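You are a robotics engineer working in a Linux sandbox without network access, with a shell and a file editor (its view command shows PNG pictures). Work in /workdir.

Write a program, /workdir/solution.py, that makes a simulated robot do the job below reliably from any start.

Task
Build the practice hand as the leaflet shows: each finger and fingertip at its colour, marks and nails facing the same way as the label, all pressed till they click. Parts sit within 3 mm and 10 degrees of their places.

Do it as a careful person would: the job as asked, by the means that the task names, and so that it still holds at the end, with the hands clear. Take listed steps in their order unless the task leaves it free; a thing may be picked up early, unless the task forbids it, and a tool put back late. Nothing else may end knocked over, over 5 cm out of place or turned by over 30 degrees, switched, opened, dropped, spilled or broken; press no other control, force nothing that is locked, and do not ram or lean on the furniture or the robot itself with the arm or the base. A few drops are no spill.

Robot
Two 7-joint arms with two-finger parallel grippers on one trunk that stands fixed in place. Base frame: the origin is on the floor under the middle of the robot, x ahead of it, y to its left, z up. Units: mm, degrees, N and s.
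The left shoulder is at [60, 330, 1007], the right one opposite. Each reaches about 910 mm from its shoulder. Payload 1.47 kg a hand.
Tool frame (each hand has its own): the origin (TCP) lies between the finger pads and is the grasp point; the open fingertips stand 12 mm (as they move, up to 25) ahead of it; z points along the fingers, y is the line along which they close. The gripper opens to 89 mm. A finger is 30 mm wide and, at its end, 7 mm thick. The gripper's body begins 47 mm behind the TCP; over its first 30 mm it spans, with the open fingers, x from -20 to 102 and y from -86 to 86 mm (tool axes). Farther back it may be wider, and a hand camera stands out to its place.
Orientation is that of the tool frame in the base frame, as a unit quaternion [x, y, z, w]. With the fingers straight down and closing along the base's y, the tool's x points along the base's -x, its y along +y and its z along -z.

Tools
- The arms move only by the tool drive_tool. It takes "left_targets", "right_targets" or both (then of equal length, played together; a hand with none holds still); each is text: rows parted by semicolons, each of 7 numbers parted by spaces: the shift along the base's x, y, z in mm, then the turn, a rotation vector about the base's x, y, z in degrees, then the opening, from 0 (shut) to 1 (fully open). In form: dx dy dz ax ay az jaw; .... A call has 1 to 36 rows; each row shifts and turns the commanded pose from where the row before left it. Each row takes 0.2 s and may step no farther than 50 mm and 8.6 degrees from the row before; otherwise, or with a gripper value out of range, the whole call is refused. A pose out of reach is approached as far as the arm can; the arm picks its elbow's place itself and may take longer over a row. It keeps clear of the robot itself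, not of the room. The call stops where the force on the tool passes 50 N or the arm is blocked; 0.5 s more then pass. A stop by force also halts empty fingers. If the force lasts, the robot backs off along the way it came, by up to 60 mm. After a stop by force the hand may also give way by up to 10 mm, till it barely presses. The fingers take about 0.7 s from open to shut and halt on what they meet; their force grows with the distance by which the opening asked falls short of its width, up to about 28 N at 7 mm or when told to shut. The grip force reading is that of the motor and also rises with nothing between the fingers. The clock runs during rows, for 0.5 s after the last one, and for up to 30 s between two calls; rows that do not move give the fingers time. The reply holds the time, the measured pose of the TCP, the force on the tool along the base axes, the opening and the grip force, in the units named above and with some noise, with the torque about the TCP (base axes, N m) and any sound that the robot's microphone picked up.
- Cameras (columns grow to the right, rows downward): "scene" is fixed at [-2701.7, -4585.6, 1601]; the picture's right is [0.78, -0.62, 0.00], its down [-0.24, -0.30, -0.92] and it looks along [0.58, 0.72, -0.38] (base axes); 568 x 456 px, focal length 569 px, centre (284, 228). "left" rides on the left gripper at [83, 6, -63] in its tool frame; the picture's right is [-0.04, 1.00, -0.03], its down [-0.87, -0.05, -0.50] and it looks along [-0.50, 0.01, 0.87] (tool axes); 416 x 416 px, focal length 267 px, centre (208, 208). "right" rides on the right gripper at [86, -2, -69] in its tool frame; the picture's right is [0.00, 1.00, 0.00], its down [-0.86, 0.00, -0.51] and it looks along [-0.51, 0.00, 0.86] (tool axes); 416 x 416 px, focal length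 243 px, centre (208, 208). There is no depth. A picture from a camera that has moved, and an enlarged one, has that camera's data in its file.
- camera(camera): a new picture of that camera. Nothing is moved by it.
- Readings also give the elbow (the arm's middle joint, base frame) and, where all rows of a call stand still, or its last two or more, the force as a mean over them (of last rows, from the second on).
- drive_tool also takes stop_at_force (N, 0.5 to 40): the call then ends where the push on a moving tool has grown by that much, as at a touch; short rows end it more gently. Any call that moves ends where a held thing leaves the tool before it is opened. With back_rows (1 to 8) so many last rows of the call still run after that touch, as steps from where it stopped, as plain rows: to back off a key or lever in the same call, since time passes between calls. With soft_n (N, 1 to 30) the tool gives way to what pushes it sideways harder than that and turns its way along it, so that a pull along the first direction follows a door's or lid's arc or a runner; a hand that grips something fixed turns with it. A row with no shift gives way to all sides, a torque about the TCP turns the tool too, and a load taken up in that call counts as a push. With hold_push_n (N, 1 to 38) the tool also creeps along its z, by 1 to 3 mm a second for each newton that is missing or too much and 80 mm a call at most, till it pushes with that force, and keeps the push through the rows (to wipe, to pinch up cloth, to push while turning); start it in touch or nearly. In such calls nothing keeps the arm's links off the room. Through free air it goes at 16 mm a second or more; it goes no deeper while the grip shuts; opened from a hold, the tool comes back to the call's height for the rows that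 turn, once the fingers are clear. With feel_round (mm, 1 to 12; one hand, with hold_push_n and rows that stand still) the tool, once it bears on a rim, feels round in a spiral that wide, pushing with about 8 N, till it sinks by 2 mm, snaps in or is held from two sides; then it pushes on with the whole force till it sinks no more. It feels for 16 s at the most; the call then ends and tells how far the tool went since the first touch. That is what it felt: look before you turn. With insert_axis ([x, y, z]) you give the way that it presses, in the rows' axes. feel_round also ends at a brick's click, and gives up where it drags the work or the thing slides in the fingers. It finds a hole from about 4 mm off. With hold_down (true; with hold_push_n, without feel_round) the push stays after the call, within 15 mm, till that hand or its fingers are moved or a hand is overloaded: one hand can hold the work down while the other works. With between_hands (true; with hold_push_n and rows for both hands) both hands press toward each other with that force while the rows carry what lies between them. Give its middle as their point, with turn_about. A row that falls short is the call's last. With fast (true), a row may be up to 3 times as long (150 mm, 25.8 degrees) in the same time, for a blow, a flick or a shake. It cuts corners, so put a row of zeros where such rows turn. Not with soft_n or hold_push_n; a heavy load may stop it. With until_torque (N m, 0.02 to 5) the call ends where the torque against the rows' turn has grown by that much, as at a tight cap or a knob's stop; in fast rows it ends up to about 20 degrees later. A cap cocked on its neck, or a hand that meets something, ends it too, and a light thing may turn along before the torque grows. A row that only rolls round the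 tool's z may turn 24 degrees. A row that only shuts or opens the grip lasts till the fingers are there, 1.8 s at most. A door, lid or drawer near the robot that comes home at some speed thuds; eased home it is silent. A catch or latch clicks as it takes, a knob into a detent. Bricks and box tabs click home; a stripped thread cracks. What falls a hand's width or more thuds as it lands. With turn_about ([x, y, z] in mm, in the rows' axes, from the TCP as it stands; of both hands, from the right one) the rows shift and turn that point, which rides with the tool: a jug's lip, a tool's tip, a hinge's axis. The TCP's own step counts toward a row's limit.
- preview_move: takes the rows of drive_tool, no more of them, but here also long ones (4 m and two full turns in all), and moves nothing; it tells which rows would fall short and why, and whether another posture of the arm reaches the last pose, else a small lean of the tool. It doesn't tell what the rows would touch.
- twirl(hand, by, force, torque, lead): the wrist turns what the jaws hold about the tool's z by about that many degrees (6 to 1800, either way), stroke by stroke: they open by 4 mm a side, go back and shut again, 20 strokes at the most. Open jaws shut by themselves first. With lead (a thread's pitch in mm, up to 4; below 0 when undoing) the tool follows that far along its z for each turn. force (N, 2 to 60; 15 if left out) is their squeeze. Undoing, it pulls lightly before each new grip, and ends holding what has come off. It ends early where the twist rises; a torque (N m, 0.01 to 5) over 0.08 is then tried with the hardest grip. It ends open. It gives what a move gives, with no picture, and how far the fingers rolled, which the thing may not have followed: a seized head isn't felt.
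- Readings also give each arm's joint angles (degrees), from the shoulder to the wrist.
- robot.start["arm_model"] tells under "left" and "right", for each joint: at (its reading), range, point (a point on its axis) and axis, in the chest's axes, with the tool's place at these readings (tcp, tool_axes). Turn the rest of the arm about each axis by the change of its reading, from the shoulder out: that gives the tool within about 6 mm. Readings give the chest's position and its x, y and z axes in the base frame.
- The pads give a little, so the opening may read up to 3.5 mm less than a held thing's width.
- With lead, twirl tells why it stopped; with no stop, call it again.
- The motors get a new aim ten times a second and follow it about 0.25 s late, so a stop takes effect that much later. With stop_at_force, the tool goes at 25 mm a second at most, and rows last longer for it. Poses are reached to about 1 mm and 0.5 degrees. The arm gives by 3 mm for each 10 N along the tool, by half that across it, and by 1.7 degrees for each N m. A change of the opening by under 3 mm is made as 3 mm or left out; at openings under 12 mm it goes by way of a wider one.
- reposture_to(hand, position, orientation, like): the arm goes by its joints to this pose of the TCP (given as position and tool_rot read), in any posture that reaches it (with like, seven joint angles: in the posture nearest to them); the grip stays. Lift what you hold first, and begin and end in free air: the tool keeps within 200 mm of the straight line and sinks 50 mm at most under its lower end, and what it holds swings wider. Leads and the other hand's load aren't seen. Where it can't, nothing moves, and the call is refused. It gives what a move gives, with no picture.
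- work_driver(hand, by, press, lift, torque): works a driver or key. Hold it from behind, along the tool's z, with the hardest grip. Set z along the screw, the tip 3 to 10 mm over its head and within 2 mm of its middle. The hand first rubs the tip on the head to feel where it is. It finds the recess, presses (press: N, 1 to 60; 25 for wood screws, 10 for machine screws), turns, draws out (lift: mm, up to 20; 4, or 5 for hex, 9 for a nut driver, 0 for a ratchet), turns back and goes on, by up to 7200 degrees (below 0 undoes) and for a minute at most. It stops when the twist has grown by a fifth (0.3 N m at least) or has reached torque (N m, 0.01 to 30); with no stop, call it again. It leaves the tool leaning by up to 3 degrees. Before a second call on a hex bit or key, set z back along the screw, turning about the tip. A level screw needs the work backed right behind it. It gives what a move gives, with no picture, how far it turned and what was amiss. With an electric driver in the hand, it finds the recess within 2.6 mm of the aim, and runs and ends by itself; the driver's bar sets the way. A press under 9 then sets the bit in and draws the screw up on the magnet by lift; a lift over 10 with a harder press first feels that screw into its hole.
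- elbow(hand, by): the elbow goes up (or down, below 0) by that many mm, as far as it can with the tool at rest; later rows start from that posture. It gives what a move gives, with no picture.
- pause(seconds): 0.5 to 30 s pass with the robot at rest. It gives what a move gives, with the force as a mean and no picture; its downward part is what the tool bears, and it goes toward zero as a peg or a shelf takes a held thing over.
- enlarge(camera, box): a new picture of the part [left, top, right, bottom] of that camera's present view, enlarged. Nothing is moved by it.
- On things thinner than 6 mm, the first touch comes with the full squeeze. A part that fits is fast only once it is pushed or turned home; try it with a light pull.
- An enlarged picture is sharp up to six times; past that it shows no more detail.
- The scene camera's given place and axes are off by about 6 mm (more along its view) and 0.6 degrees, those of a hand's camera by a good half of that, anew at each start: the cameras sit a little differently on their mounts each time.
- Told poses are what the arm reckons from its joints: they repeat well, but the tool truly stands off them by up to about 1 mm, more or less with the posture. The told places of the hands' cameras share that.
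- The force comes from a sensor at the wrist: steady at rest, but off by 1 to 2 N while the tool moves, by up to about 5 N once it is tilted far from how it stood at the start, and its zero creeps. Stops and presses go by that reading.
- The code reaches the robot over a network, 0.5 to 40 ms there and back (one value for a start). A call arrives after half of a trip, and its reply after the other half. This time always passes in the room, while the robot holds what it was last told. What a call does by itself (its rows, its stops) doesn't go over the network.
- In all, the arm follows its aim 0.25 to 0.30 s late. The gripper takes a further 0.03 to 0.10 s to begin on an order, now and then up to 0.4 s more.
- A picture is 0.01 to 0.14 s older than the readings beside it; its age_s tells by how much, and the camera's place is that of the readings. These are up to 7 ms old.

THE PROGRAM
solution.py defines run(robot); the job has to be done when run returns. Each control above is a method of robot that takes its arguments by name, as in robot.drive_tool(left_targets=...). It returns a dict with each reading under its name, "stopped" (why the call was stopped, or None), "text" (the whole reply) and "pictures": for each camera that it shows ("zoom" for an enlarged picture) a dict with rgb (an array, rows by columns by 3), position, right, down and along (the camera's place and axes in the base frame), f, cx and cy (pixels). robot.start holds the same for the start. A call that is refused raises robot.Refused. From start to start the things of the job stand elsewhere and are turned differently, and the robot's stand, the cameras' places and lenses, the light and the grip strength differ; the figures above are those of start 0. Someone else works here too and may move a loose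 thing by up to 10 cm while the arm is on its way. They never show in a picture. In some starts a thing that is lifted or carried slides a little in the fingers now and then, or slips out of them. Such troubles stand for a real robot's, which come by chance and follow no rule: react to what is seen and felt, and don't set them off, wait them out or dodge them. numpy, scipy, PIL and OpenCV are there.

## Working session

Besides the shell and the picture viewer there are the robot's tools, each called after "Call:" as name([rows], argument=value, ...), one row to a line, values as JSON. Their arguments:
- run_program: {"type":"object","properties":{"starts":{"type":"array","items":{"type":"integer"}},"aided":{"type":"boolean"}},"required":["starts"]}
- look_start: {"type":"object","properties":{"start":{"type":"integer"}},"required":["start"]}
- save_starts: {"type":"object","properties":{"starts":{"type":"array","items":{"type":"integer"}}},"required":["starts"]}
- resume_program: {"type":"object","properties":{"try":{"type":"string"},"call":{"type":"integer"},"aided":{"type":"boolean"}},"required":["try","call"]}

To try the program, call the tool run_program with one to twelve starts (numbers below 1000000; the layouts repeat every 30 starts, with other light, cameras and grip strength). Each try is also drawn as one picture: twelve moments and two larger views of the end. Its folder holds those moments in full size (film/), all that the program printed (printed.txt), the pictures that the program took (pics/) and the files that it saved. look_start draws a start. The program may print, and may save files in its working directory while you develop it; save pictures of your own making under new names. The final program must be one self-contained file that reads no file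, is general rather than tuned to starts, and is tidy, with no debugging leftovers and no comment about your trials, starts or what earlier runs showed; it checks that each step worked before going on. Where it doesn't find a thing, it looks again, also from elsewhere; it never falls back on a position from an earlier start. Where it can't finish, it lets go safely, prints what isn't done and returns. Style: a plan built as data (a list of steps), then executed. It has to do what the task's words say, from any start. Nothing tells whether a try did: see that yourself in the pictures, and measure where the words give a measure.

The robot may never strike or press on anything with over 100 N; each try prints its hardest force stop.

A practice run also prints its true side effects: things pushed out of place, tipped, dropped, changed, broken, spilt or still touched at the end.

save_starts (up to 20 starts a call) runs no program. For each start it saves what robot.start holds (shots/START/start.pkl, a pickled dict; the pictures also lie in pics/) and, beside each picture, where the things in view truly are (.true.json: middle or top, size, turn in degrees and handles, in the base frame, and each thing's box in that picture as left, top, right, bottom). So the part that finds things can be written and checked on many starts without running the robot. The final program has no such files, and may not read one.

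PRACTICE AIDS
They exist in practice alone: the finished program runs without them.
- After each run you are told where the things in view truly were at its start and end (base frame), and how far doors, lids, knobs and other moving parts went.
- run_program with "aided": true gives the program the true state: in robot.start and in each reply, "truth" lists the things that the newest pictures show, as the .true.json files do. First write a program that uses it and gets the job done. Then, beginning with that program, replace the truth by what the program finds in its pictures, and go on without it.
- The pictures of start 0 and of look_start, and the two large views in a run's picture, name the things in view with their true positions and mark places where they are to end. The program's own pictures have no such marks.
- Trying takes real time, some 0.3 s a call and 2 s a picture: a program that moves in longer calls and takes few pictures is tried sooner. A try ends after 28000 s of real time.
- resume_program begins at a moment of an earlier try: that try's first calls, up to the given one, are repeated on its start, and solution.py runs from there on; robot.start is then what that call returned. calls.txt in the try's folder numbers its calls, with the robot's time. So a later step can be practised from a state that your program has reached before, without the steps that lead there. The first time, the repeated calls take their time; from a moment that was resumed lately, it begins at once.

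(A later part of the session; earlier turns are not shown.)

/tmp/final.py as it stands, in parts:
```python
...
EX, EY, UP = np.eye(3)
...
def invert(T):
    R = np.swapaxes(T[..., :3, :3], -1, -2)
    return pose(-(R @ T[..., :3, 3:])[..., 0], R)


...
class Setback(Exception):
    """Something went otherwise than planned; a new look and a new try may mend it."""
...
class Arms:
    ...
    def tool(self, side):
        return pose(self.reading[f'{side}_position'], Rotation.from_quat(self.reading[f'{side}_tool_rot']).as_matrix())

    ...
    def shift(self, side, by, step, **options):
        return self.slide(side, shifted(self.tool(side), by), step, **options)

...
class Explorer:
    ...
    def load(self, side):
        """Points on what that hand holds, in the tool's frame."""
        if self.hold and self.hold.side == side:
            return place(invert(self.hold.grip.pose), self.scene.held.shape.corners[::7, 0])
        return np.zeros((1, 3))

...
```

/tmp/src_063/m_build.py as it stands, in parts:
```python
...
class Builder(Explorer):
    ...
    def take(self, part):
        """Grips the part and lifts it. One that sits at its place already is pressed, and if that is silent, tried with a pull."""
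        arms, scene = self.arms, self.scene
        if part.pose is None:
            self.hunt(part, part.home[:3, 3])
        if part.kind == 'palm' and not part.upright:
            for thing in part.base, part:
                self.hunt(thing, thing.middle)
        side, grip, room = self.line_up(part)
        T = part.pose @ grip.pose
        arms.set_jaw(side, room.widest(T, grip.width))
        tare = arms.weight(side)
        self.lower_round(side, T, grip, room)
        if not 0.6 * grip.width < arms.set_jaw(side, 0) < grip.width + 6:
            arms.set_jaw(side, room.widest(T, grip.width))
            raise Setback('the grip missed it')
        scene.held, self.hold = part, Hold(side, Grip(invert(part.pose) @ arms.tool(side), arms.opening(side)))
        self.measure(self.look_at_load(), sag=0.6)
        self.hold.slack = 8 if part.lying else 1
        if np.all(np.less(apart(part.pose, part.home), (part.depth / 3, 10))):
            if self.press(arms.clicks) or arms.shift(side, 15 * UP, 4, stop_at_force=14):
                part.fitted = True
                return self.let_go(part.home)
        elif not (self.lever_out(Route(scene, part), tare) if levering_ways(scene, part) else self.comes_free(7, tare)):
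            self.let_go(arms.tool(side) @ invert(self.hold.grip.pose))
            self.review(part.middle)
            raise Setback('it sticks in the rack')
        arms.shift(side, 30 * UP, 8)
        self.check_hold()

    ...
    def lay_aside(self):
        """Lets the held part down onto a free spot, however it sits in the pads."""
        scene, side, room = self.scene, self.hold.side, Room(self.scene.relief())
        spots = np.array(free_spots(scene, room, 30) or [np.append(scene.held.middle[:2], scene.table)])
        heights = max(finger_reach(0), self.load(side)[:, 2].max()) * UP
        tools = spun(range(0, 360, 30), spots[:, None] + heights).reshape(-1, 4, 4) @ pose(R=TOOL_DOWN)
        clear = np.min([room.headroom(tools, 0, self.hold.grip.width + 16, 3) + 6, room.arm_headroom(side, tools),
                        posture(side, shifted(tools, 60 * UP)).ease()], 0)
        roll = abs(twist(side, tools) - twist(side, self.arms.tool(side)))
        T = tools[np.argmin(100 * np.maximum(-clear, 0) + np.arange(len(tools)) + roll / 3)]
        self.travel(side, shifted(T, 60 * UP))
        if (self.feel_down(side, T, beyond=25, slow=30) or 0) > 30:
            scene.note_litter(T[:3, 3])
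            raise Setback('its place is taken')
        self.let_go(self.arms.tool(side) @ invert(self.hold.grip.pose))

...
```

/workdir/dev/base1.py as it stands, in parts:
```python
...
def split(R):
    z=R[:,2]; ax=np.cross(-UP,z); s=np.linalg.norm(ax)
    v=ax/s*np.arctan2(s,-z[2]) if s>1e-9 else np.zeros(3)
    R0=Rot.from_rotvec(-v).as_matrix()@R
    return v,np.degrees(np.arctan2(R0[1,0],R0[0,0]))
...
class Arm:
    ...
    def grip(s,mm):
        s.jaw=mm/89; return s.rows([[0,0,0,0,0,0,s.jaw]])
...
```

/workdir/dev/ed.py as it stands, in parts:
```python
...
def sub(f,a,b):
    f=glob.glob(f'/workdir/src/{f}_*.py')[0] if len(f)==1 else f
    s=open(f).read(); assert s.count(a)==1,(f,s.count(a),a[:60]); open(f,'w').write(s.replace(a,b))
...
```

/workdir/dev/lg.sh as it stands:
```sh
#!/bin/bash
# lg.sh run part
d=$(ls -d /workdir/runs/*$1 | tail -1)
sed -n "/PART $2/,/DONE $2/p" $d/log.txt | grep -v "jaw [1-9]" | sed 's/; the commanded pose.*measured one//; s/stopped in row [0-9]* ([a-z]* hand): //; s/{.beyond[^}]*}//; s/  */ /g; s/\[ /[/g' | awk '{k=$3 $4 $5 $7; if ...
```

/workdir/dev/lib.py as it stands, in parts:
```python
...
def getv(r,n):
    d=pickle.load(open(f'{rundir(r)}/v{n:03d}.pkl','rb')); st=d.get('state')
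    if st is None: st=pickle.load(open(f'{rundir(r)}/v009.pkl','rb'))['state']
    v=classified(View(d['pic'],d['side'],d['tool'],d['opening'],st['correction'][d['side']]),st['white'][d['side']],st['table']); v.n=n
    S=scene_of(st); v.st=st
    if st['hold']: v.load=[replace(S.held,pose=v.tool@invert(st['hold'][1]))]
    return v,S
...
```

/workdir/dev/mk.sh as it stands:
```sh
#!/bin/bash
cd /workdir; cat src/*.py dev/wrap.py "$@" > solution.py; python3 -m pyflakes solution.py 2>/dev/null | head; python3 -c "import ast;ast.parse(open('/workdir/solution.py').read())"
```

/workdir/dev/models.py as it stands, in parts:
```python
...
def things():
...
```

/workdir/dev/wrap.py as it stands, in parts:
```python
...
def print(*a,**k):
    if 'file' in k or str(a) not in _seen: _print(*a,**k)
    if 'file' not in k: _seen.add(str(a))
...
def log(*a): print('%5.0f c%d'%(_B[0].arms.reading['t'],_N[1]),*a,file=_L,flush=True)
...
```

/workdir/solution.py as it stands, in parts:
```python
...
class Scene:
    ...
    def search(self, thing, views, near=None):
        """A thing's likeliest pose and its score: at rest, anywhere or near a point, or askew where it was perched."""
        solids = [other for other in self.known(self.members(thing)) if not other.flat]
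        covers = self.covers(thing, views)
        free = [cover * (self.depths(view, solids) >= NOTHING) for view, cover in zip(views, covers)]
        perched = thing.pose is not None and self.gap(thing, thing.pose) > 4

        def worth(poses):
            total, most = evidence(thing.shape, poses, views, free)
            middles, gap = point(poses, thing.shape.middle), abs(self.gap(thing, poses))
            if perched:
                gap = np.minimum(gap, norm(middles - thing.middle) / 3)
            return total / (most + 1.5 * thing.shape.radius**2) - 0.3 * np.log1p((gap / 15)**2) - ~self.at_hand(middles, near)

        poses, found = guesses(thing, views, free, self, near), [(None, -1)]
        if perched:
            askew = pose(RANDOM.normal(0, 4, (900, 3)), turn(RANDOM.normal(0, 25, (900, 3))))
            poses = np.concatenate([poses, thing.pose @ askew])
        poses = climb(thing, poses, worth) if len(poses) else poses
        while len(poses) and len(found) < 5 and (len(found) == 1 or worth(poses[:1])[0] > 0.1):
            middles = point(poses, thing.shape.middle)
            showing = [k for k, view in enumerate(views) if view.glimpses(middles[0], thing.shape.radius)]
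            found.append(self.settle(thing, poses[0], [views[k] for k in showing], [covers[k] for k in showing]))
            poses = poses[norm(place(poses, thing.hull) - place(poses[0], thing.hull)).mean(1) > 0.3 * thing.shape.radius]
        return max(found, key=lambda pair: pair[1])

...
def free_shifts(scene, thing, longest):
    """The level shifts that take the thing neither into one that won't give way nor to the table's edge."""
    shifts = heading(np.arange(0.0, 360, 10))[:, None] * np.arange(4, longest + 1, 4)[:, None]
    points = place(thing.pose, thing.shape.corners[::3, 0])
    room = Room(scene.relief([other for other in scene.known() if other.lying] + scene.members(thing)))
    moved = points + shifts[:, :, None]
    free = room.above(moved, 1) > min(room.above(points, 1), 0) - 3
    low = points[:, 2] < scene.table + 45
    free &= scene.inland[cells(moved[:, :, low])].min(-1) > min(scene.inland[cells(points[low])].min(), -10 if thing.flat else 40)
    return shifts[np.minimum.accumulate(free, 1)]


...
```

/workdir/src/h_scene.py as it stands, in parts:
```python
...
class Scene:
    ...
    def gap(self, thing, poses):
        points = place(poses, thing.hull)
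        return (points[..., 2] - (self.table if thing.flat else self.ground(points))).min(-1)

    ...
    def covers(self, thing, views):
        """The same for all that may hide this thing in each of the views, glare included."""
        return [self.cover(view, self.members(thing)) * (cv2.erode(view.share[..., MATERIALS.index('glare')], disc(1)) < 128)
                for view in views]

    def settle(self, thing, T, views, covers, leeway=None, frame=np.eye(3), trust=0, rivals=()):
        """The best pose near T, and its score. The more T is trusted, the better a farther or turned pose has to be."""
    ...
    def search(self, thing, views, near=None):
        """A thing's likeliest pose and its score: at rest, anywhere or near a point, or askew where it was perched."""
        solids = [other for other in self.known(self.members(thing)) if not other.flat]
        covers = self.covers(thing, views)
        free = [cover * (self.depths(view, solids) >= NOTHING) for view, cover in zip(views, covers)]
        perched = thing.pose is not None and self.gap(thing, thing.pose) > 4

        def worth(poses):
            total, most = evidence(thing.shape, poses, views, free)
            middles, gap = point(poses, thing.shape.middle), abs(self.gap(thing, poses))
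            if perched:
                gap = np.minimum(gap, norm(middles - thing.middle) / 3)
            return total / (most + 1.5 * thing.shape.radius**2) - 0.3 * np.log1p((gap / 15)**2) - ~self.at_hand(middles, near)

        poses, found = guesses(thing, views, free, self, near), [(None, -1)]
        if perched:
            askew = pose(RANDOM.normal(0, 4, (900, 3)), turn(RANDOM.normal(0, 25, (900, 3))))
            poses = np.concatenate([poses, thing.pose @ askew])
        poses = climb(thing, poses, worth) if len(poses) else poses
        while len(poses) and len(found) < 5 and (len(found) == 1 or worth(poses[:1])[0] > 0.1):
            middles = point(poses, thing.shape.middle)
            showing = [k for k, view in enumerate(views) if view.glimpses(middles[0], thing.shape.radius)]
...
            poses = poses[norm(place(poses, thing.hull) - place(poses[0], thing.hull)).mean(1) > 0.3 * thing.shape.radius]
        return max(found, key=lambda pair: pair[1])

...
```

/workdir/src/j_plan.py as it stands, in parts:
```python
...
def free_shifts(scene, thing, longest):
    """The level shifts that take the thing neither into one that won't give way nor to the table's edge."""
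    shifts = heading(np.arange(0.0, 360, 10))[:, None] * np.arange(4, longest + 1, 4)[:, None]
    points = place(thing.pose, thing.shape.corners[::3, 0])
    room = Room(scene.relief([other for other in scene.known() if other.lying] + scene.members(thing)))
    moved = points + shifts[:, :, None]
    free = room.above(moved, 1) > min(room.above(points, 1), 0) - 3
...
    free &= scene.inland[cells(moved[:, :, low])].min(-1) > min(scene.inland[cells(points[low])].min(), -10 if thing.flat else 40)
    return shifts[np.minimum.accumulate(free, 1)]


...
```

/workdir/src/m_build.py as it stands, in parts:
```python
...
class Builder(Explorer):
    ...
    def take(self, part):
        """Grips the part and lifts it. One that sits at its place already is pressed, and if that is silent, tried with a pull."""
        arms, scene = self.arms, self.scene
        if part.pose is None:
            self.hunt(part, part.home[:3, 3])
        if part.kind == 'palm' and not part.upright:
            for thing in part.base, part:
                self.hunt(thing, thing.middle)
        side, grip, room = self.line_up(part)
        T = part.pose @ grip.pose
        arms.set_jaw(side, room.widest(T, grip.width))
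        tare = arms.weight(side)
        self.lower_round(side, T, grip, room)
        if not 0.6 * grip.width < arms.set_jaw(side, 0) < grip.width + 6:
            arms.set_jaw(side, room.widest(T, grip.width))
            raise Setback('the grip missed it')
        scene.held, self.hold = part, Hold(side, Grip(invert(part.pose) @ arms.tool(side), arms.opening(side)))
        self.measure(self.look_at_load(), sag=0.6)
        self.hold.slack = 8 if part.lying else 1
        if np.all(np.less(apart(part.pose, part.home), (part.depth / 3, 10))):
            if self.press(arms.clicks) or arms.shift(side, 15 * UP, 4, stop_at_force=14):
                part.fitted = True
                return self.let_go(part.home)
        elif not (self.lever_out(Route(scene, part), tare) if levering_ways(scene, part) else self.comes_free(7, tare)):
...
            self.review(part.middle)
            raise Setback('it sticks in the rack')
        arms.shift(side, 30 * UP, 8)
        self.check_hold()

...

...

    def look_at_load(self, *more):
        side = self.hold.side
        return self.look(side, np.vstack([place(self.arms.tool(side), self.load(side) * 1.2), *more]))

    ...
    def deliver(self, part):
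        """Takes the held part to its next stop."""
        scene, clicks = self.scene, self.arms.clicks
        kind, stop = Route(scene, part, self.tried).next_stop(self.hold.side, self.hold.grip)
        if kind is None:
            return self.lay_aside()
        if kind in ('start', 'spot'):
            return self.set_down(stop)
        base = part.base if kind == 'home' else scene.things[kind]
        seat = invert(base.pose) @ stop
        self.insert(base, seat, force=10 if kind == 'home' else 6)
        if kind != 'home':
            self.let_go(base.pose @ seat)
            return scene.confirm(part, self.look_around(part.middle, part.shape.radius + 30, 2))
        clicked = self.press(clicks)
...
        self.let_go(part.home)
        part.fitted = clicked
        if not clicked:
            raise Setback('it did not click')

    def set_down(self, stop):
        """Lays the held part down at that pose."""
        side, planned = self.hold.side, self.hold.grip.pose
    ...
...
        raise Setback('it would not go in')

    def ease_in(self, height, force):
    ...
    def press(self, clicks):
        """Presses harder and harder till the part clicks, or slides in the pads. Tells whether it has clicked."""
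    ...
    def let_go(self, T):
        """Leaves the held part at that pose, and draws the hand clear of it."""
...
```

```bash
cd /workdir; export OMP_NUM_THREADS=1; grep -n "0.45 \* part.depth" src/m_build.py; cat > /tmp/e5.py <<'F'
exec(open('/workdir/dev/ed.py').read())
sub('m','''            hold.misses += 1
            arms.shift(side, part.depth * UP, 3)
            raise Setback('it would not go in')
''','''            self.back_out()

    def back_out(self):
        """Lifts the held part off a seat that it has not gone into, for a new try."""
        self.hold.misses += 1
        self.arms.shift(self.hold.side, self.scene.held.depth * UP, 3)
        raise Setback('it would not go in')
''')
sub('m','''        clicked = self.press(clicks)
        self.let_go(part.home)
''','''        clicked = self.press(clicks)
        if not clicked and (self.held_pose() - part.home)[2, 3] > 0.4 * part.depth:
            self.back_out()
        self.let_go(part.home)
''')
sub('m',"self.let_go(arms.tool(side) @ invert(self.hold.grip.pose))","self.let_go(self.held_pose())")
sub('m',"self.let_go(self.arms.tool(side) @ invert(self.hold.grip.pose))","self.let_go(self.held_pose())")
sub('m','''    def look_at_load(self, *more):''','''    def held_pose(self):
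        return self.arms.tool(self.hold.side) @ invert(self.hold.grip.pose)

    def look_at_load(self, *more):''')
sub('j',"low = points[:, 2] < scene.table + 45","low = points[:, 2] < points[:, 2].min() + 42")
sub('h','''            found.append(self.settle(thing, poses[0], [views[k] for k in showing], [covers[k] for k in showing]))
''','''            T, score = self.settle(thing, poses[0], [views[k] for k in showing], [covers[k] for k in showing])
            afloat = T[2, 2] < 0.8 and self.gap(thing, T) > 45
            found.append((T, score - afloat))
''')
F
python3 /tmp/e5.py; cat > /tmp/t_g.py <<'F'
exec(open('/workdir/dev/lib.py').read())
V=[getv('063_start164',n) for n in (69,70,71)]; S=V[0][1]; V=[v for v,_ in V]; p=S.things['teal finger']
for k in range(3): T,q=S.search(p,V,p.middle); print(q,T is not None and (T[:3,3],T[2,2]))
F
python3 /tmp/t_g.py; grep -c "REPOSTURE" runs/063*/log.txt | tr '\n' ' '; grep -h "REFUSED\|UNWIND" runs/063*/log.txt | cut -c1-250; cat dev/t_unw.py | head -30
```

```text
270:                         tool_at(max(0.45 * part.depth, 6.3))[2, 3], tool_at(part.depth)[2, 3])
-0.5954397636664802 (array([634.7 ,   7.17, 902.94]), np.float64(0.016750771374443765))
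-0.9603424912815098 (array([642.25,   2.84, 903.47]), np.float64(0.7710867203803204))
-0.6068075852671673 (array([636.11,   4.16, 903.39]), np.float64(0.012112510154498664))
runs/063_start163/log.txt:25 runs/063_start164/log.txt:19 runs/063_start165/log.txt:47 runs/063_start166/log.txt:31 runs/063_start167/log.txt:63 runs/063_start168/log.txt:57 runs/063_start169/log.txt:51 runs/063_start170/log.txt:35 runs/063_start171/log.txt:16 runs/063_start173/log.txt:44 runs/063_start174/log.txt:37 runs/063_start175/log.txt:28  1438 c623    UNWIND spare -14 [568.6 142.8 831.6]
  706 c305    REFUSED reposture_to it found no way there; nothing moved [-78. -65. 106.  52.  -3.  71.  98.]
  721 c313    REFUSED reposture_to it found no way there; nothing moved [-78. -68. 104.  48.  -2.  75.  99.]
exec(open('/workdir/dev/lib.py').read())
import re
rows=[]
for d in sorted(glob.glob('runs/05[68]*')+glob.glob('runs/06[2-9]*')):
    try: L=open(d+'/log.txt').read().splitlines(); TR={int(l.split()[0]):l for l in open(d+'/trace.txt')}; tab=pickle.load(open(d+'/s_palm.pkl','rb'))['table']
    except: continue
    get=lambda c,k: np.array(re.findall(r'\[([^\]]*)\]',TR[c])[k].replace(',',' ').split(),float)
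    for i,l in enumerate(L):
        if 'PART' in l: part=l.split('PART ')[1]
        if ' grip ' in l and 'lean' in l: g=' '.join(l.split()[5:9])
        m=re.search(r'c(\d+)\s+next (\w+)',l)
        if m and 'REPOSTURE' in L[i+1]:
            c=int(m[1]); side=TR[c].split()[2]; j=get(c,1); T=tool_poses(side,j[None])[0]; u=posture(side,T).joints[0]
            k=i+1
            while 'REPOSTURE' in L[k+1]: k+=1
            e=int(re.search(r'c(\d+)',L[k])[1])
            rows.append((bool(wrist_tipping(j)),int(abs(u-j).max()),d[14:],part,g,'->',m[2],' '.join(l.split()[-6:-2]),(j*MIRROR[side]).astype(int),'top %.0f'%(get(e,0)[2]-tab)))
for r in sorted(rows,key=lambda r:r[:2])[::2]: print(*r)
print(len(rows))
```

```bash
cd /workdir; dev/lg.sh 063_start164 "palm" | head -60 | grep -v REPOST; grep -h "PUSHED" runs/063_start164/log.txt
```

```text
210 c72 PART palm
210 c72 HUNT stand [652.6 -18.7 791.4]
222 c78 see v23 stand 0.58 d[-0.2 -0.1 -0.2] r[0. 0. 0.] 
222 c78 HUNT palm [749.4 256.8 788.2]
247 c85 see v26 palm 0.80 d[0.6 0.7 0.2] r[-0.4 -0. -1.5] err[0 1 0]
247 c85 grip left w56 lean 49 twist -12 padend [-0. -2.9 -1.6] total 24.8
253 c87 see v27 palm 0.69 d[-0.2 0.2 -0.1] r[0. 0.1 -0. ] err[0 1 0]
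262 c90 feel 1.5 off [0.6 0.4 1.5] F [1.4 0. 1.4]
292 c109 see v31 palm 0.84 d[-0.1 -0.3 0. ] r[-0.4 0.3 -0.5] err[0 0 0]
292 c109 see v31 palm board 0.68 d[-0.8 0.3 0.4] r[0. 0. -0.4] 
292 c109 SETBACK the pads met something on their way down
296 c110 HUNT stand [652.4 -18.7 791.2]
309 c116 see v34 stand 0.65 d[0.1 -0.2 0.2] r[-0. 0. -0.2] 
309 c116 HUNT palm [748.9 256.5 790.3]
324 c122 see v37 palm 0.82 d[-0.2 -0.1 0.2] r[0.1 0.1 0.1] err[0 1 0]
329 c124 see v38 palm 0.69 d[-0.1 0.1 -0.5] r[0. -0.1 -0. ] err[0 1 0]
338 c127 feel None off [-0. -0.1 1.1] F [1.7 0.9 2.5]
340 c129 jaw 0 -> 56.0 F [0.7 1.1 4.8]
340 c130 inhand v39 0.40 d[0.7 -0.3 0.5] r[0. 1.4 -0.9] err[2 0 0]
344 c132 next stand [652.3 -18.9 792.3] z[0 0 100] yaw121 lean 45 twist -117 cam low
356 c139 see v40 stand 0.42 d[-0.1 0.6 -0.1] r[-0. 0. 0.1] 
358 c141 inhand v41 0.40 d[-0.5 -4. 0.3] r[-1.4 -0.4 -7.3] err[-4 -3 2]
362 c143 feel 20.3 off [1.3 0.8 20.3] F [2.9 0.6 -1.2]
365 c144 push 6 moved [0.3 -0.4 -6.7] 1.3deg F [2. -1.1 2.7] op 55.3
365 c145 STOP None it sank and bears again, or is held from two sides
371 c145 push 6 it sank and bears again, or is held from two sides moved [-2.8 0.2 -0.8] 0.7deg F [-0.4 1.6 2.3] op 54.7
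374 c146 push 6 moved [-0.1 -0.1 -0.4] 0.6deg F [0.1 -0.3 4.2] op 54.7
374 c147 see v42 stand 0.29 d[-1.5 -1. 0.2] r[0. 0. -2.1] 
377 c148 SETBACK it would not go in
379 c149 next stand [651.2 -17.7 792.4] z[0 0 100] yaw119 lean 44 twist -111 cam low
381 c151 see v43 stand 0.48 d[-2. -1.3 -0.2] r[-0. -0. 0.3] 
383 c153 inhand v44 0.42 d[-0.7 3.8 -1. ] r[5.5 0.1 -4.5] err[-3 -3 0]
387 c155 feel 19.2 off [-0.5 -0.8 19.2] F [-0.2 -1.2 -1.4]
390 c156 push 6 moved [-0.8 -0.6 -1.3] 0.6deg F [-0.6 -1.4 3.7] op 54.7
390 c157 STOP None it sank and bears again, or is held from two sides
393 c157 push 6 it sank and bears again, or is held from two sides moved [-0.5 -0.8 -12.3] 0.9deg F [0.1 -1.1 0.4] op 54.7
396 c158 push 6 moved [-0.1 -0.1 -0.1] 0.6deg F [1.3 -1.4 4.2] op 54.7
396 c159 see v45 stand 0.24 REJECTED d[-0.1 -0.2 0.1] r[-0. -0. -0.4] 
399 c160 push 3 moved [0. 0.1 0.2] 0.5deg F [1. -0.5 0.7] op 54.7
412 c168 see v47 palm 0.72 d[1. 0.9 -0.1] r[-0.3 -0.5 0. ] err[0 -1 -1]
412 c168 grip right w29 lean 1 twist 92 padend [-5. 0. 87.7] total 1.3
430 c175 see v48 palm 0.58 d[0.8 -0.7 0.1] r[0. 0. -0.1] err[0 0 -1]
430 c175 grip right w29 lean 0 twist 91 padend [-5. 0. 87.7] total 1.3
438 c178 feel None off [0.5 -0.4 -0.2] F [0.2 0. 0.4]
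440 c180 jaw 0 -> 28.4 F [0.7 -0.1 0.1]
  169 c56  PUSHED stand [-38.1 -22.    0. ] [-39.8 -23.4   0.6]
  210 c72  PUSHED stand [-3.5  2.   0. ] [-5.8  3.6 -0. ]
```

```bash
cd /workdir; f=$(grep -l REFUSED runs/063*/log.txt); echo $f; grep -B8 -A22 -m1 REFUSED $f | cut -c1-170; awk '$1>=301 && $1<=318' $(dirname $f)/trace.txt; cat > /tmp/t_un5.py <<'F'
import glob,re,numpy as np,pickle
tops=[]
for d in sorted(glob.glob('runs/06[3-9]*')):
    L=open(d+'/log.txt').read().splitlines(); TR={int(l.split()[0]):l for l in open(d+'/trace.txt')}; tab=pickle.load(open(d+'/s_palm.pkl','rb'))['table']
    get=lambda c,k: np.array(re.findall(r'\[([^\]]*)\]',TR[c])[k].replace(',',' ').split(),float)
    for i,l in enumerate(L):
        m=re.search(r'c(\d+)\s+next (\w+)',l)
        if m and 'REPOSTURE' in L[i+1]:
            c=int(m[1]); k=i+1
            while 'REPOSTURE' in L[k+1]: k+=1
            e=int(re.search(r'c(\d+)',L[k])[1]); tops.append((max(get(q,0)[2] for q in range(c,e+1))-tab,float(L[k].split()[0])-float(l.split()[0])))
print(len(tops),np.percentile(tops,[10,50,75,90,100],axis=0))
F
python3 /tmp/t_un5.py
```

```text
runs/063_start175/log.txt
  684 c298   push 25  moved [-2.1 -0.9 -1.1] 0.9deg F [-1.9 -0.5 25.2] op 16.7
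  687 c299   push 3  moved [0.3 0.1 0.1] 1.1deg F [1.2 1.2 3.1] op 16.7
  688 c300   jaw 33 -> 32.3 F [ 0.3  0.2 -0.1]
  690 c301 DONE purple finger
  690 c301 PART teal tip
  690 c301  grip left w17 lean 60 twist 82 padend [6.5 0.5 4.5] total 11.3
  698 c303   jaw 57 -> 56.6 F [-0.1 -0.2  0. ]
  706 c305   see v67 teal tip 0.74  d[0.8 0.1 0.2] r[ 1.1 -2.6 -0. ] err[ 1  1 -1]
  706 c305    REFUSED reposture_to it found no way there; nothing moved [-78. -65. 106.  52.  -3.  71.  98.]
  706 c305  grip left w17 lean 62 twist 83 padend [9.  0.7 4.5] total 12.6
  710 c307   jaw 33 -> 32.7 F [ 0.2 -0.4  0.3]
  714 c308   feel -2.7 {'beyond': np.float64(5.782870555871282)} off [-0.3 -0.7 -2.7] F [0.  0.1 1. ]
  716 c310   jaw 0 -> 16.7 F [ 0.  -0.2  0.2]
  716 c311   inhand v68 0.57 d[-0.2 -0.1  0.5] r[-0.1  0.7  3.6] err[ 0  1 -1]
  721 c313  next home [613.6 -32.  946.9] z[  0   0 100] yaw-179 lean 29 twist -143 cam low
  721 c313    REFUSED reposture_to it found no way there; nothing moved [-78. -68. 104.  48.  -2.  75.  99.]
  730 c316   see v69 stand 0.56  d[-0.9  0.3 -0.2] r[-0.1  0.   0.1] 
  733 c318   inhand v70 0.44 d[0.3 0.  0.1] r[ 0.1  0.2 -0. ] err[ 2  0 -1]
  733 c318   refine teal finger d[ 0.2  0.2 -0.1] r[ 0.1 -0.1 -0.1]
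  738 c320   feel 7.1 {'beyond': 2, 'slow': 30} off [ 0.2 -0.1  7.1] F [ 0.3 -0.1  0.8]
  738 c321    ! ['heard: snap']
  741 c321   push 10  moved [-0.3  0.  -7.5] 1.0deg F [-0.6  1.4  9.4] op 16.7
  744 c322   push 3  moved [0.  0.3 0.1] 0.5deg F [ 1.6 -1.   2.9] op 16.7
  746 c323   jaw 33 -> 32.7 F [ 0.1 -0.4  0.2]
  747 c324 DONE teal tip
  747 c324 PART yellow tip
  747 c324  grip right w17 lean 60 twist 100 padend [6.5 0.3 4.5] total 12.4
  750 c326    REPOSTURE [ -92  -11  127   88  -11   54 -134] got [ -88  -12  122   89   -9   54 -135] [572.3, -29.9, 1171.1] 
  751 c327    REPOSTURE [ -71   -3  106   82   -9   61 -135] got [ -68   -4  102   82   -8   61 -135] [555.2, 0.8, 1264.8] 
  752 c328    REPOSTURE [ -50    4   84   76   -7   67 -136] got [ -47    4   81   76   -6   67 -136] [559.6, 39.6, 1298.3] 
  753 c329    REPOSTURE [ -29   12   63   70   -5   74 -137] got [ -28   11   61   70   -4   74 -137] [580.4, 61.7, 1274.5] 
301 drive right [580.7, -33.4, 988.1] [32 25 -3 80  0 75 27] [0.5, 0.4, -0.3] 32.3
302 drive right [330.8, -418.9, 1120.4] [ 15 -40 -21 123 -13  95  -2] [0.2, 0.2, -0.1] 32.3
303 drive left [328.5, 420.0, 1118.3] [-10 -37  -5 124  -3  92 -15] [-0.1, -0.2, 0.0] 56.6
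304 drive left [559.5, -168.2, 815.6] [-98 -82 124  47  -4  72 101] [0.1, -0.3, 0.2] 56.6
306 drive left [557.6, -168.8, 815.7] [-100  -84  123   42   -4   76  102] [0.3, -0.3, 0.2] 56.6
307 drive left [557.6, -168.8, 815.7] [-100  -84  123   42   -4   76  102] [0.2, -0.4, 0.3] 32.7
308 drive left [557.1, -170.0, 783.0] [-102  -89  123   35   -3   78  104] [0.0, 0.1, 1.0] 32.7
309 drive left [557.8, -169.5, 786.1] [-102  -89  123   36   -3   77  103] [0.0, -0.1, 0.3] 32.7
310 drive left [557.8, -169.4, 786.0] [-101  -88  123   38   -3   76  104] [0.0, -0.2, 0.2] 16.7
312 drive left [557.8, -169.6, 792.5] [-101  -87  123   39   -3   76  103] [0.3, -0.1, 0.1] 16.7
313 drive left [557.9, -170.0, 822.9] [-99 -84 121  42  -3  76 101] [0.1, -0.3, 0.2] 16.7
314 drive left [592.9, -32.3, 1042.9] [-117  -18  153   93  -14   49 -132] [0.0, -0.2, 0.3] 16.7
315 drive left [592.3, -32.8, 1040.8] [-117  -18  153   94  -14   48 -132] [0.1, -0.3, 0.2] 16.7
317 drive left [592.5, -32.3, 994.9] [-116  -20  151   99  -14   42 -130] [0.2, -0.3, 0.0] 16.7
32 [[105.41561795   4.        ]
 [109.17298238   5.5       ]
 [113.42181614   7.        ]
 [218.80766892   8.        ]
 [471.75341878  10.        ]]
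```

```bash
cd /workdir; dev/mk.sh; cat src/*.py > /tmp/final.py; python3 dev/lint.py /tmp/final.py; rm -rf /tmp/src_064; cp -r src /tmp/src_064
```

```text
unused def run
2390 lines 124375 bytes {120: 63, 130: 5, 135: 3, 140: 0}
no doc: ['__init__']
```

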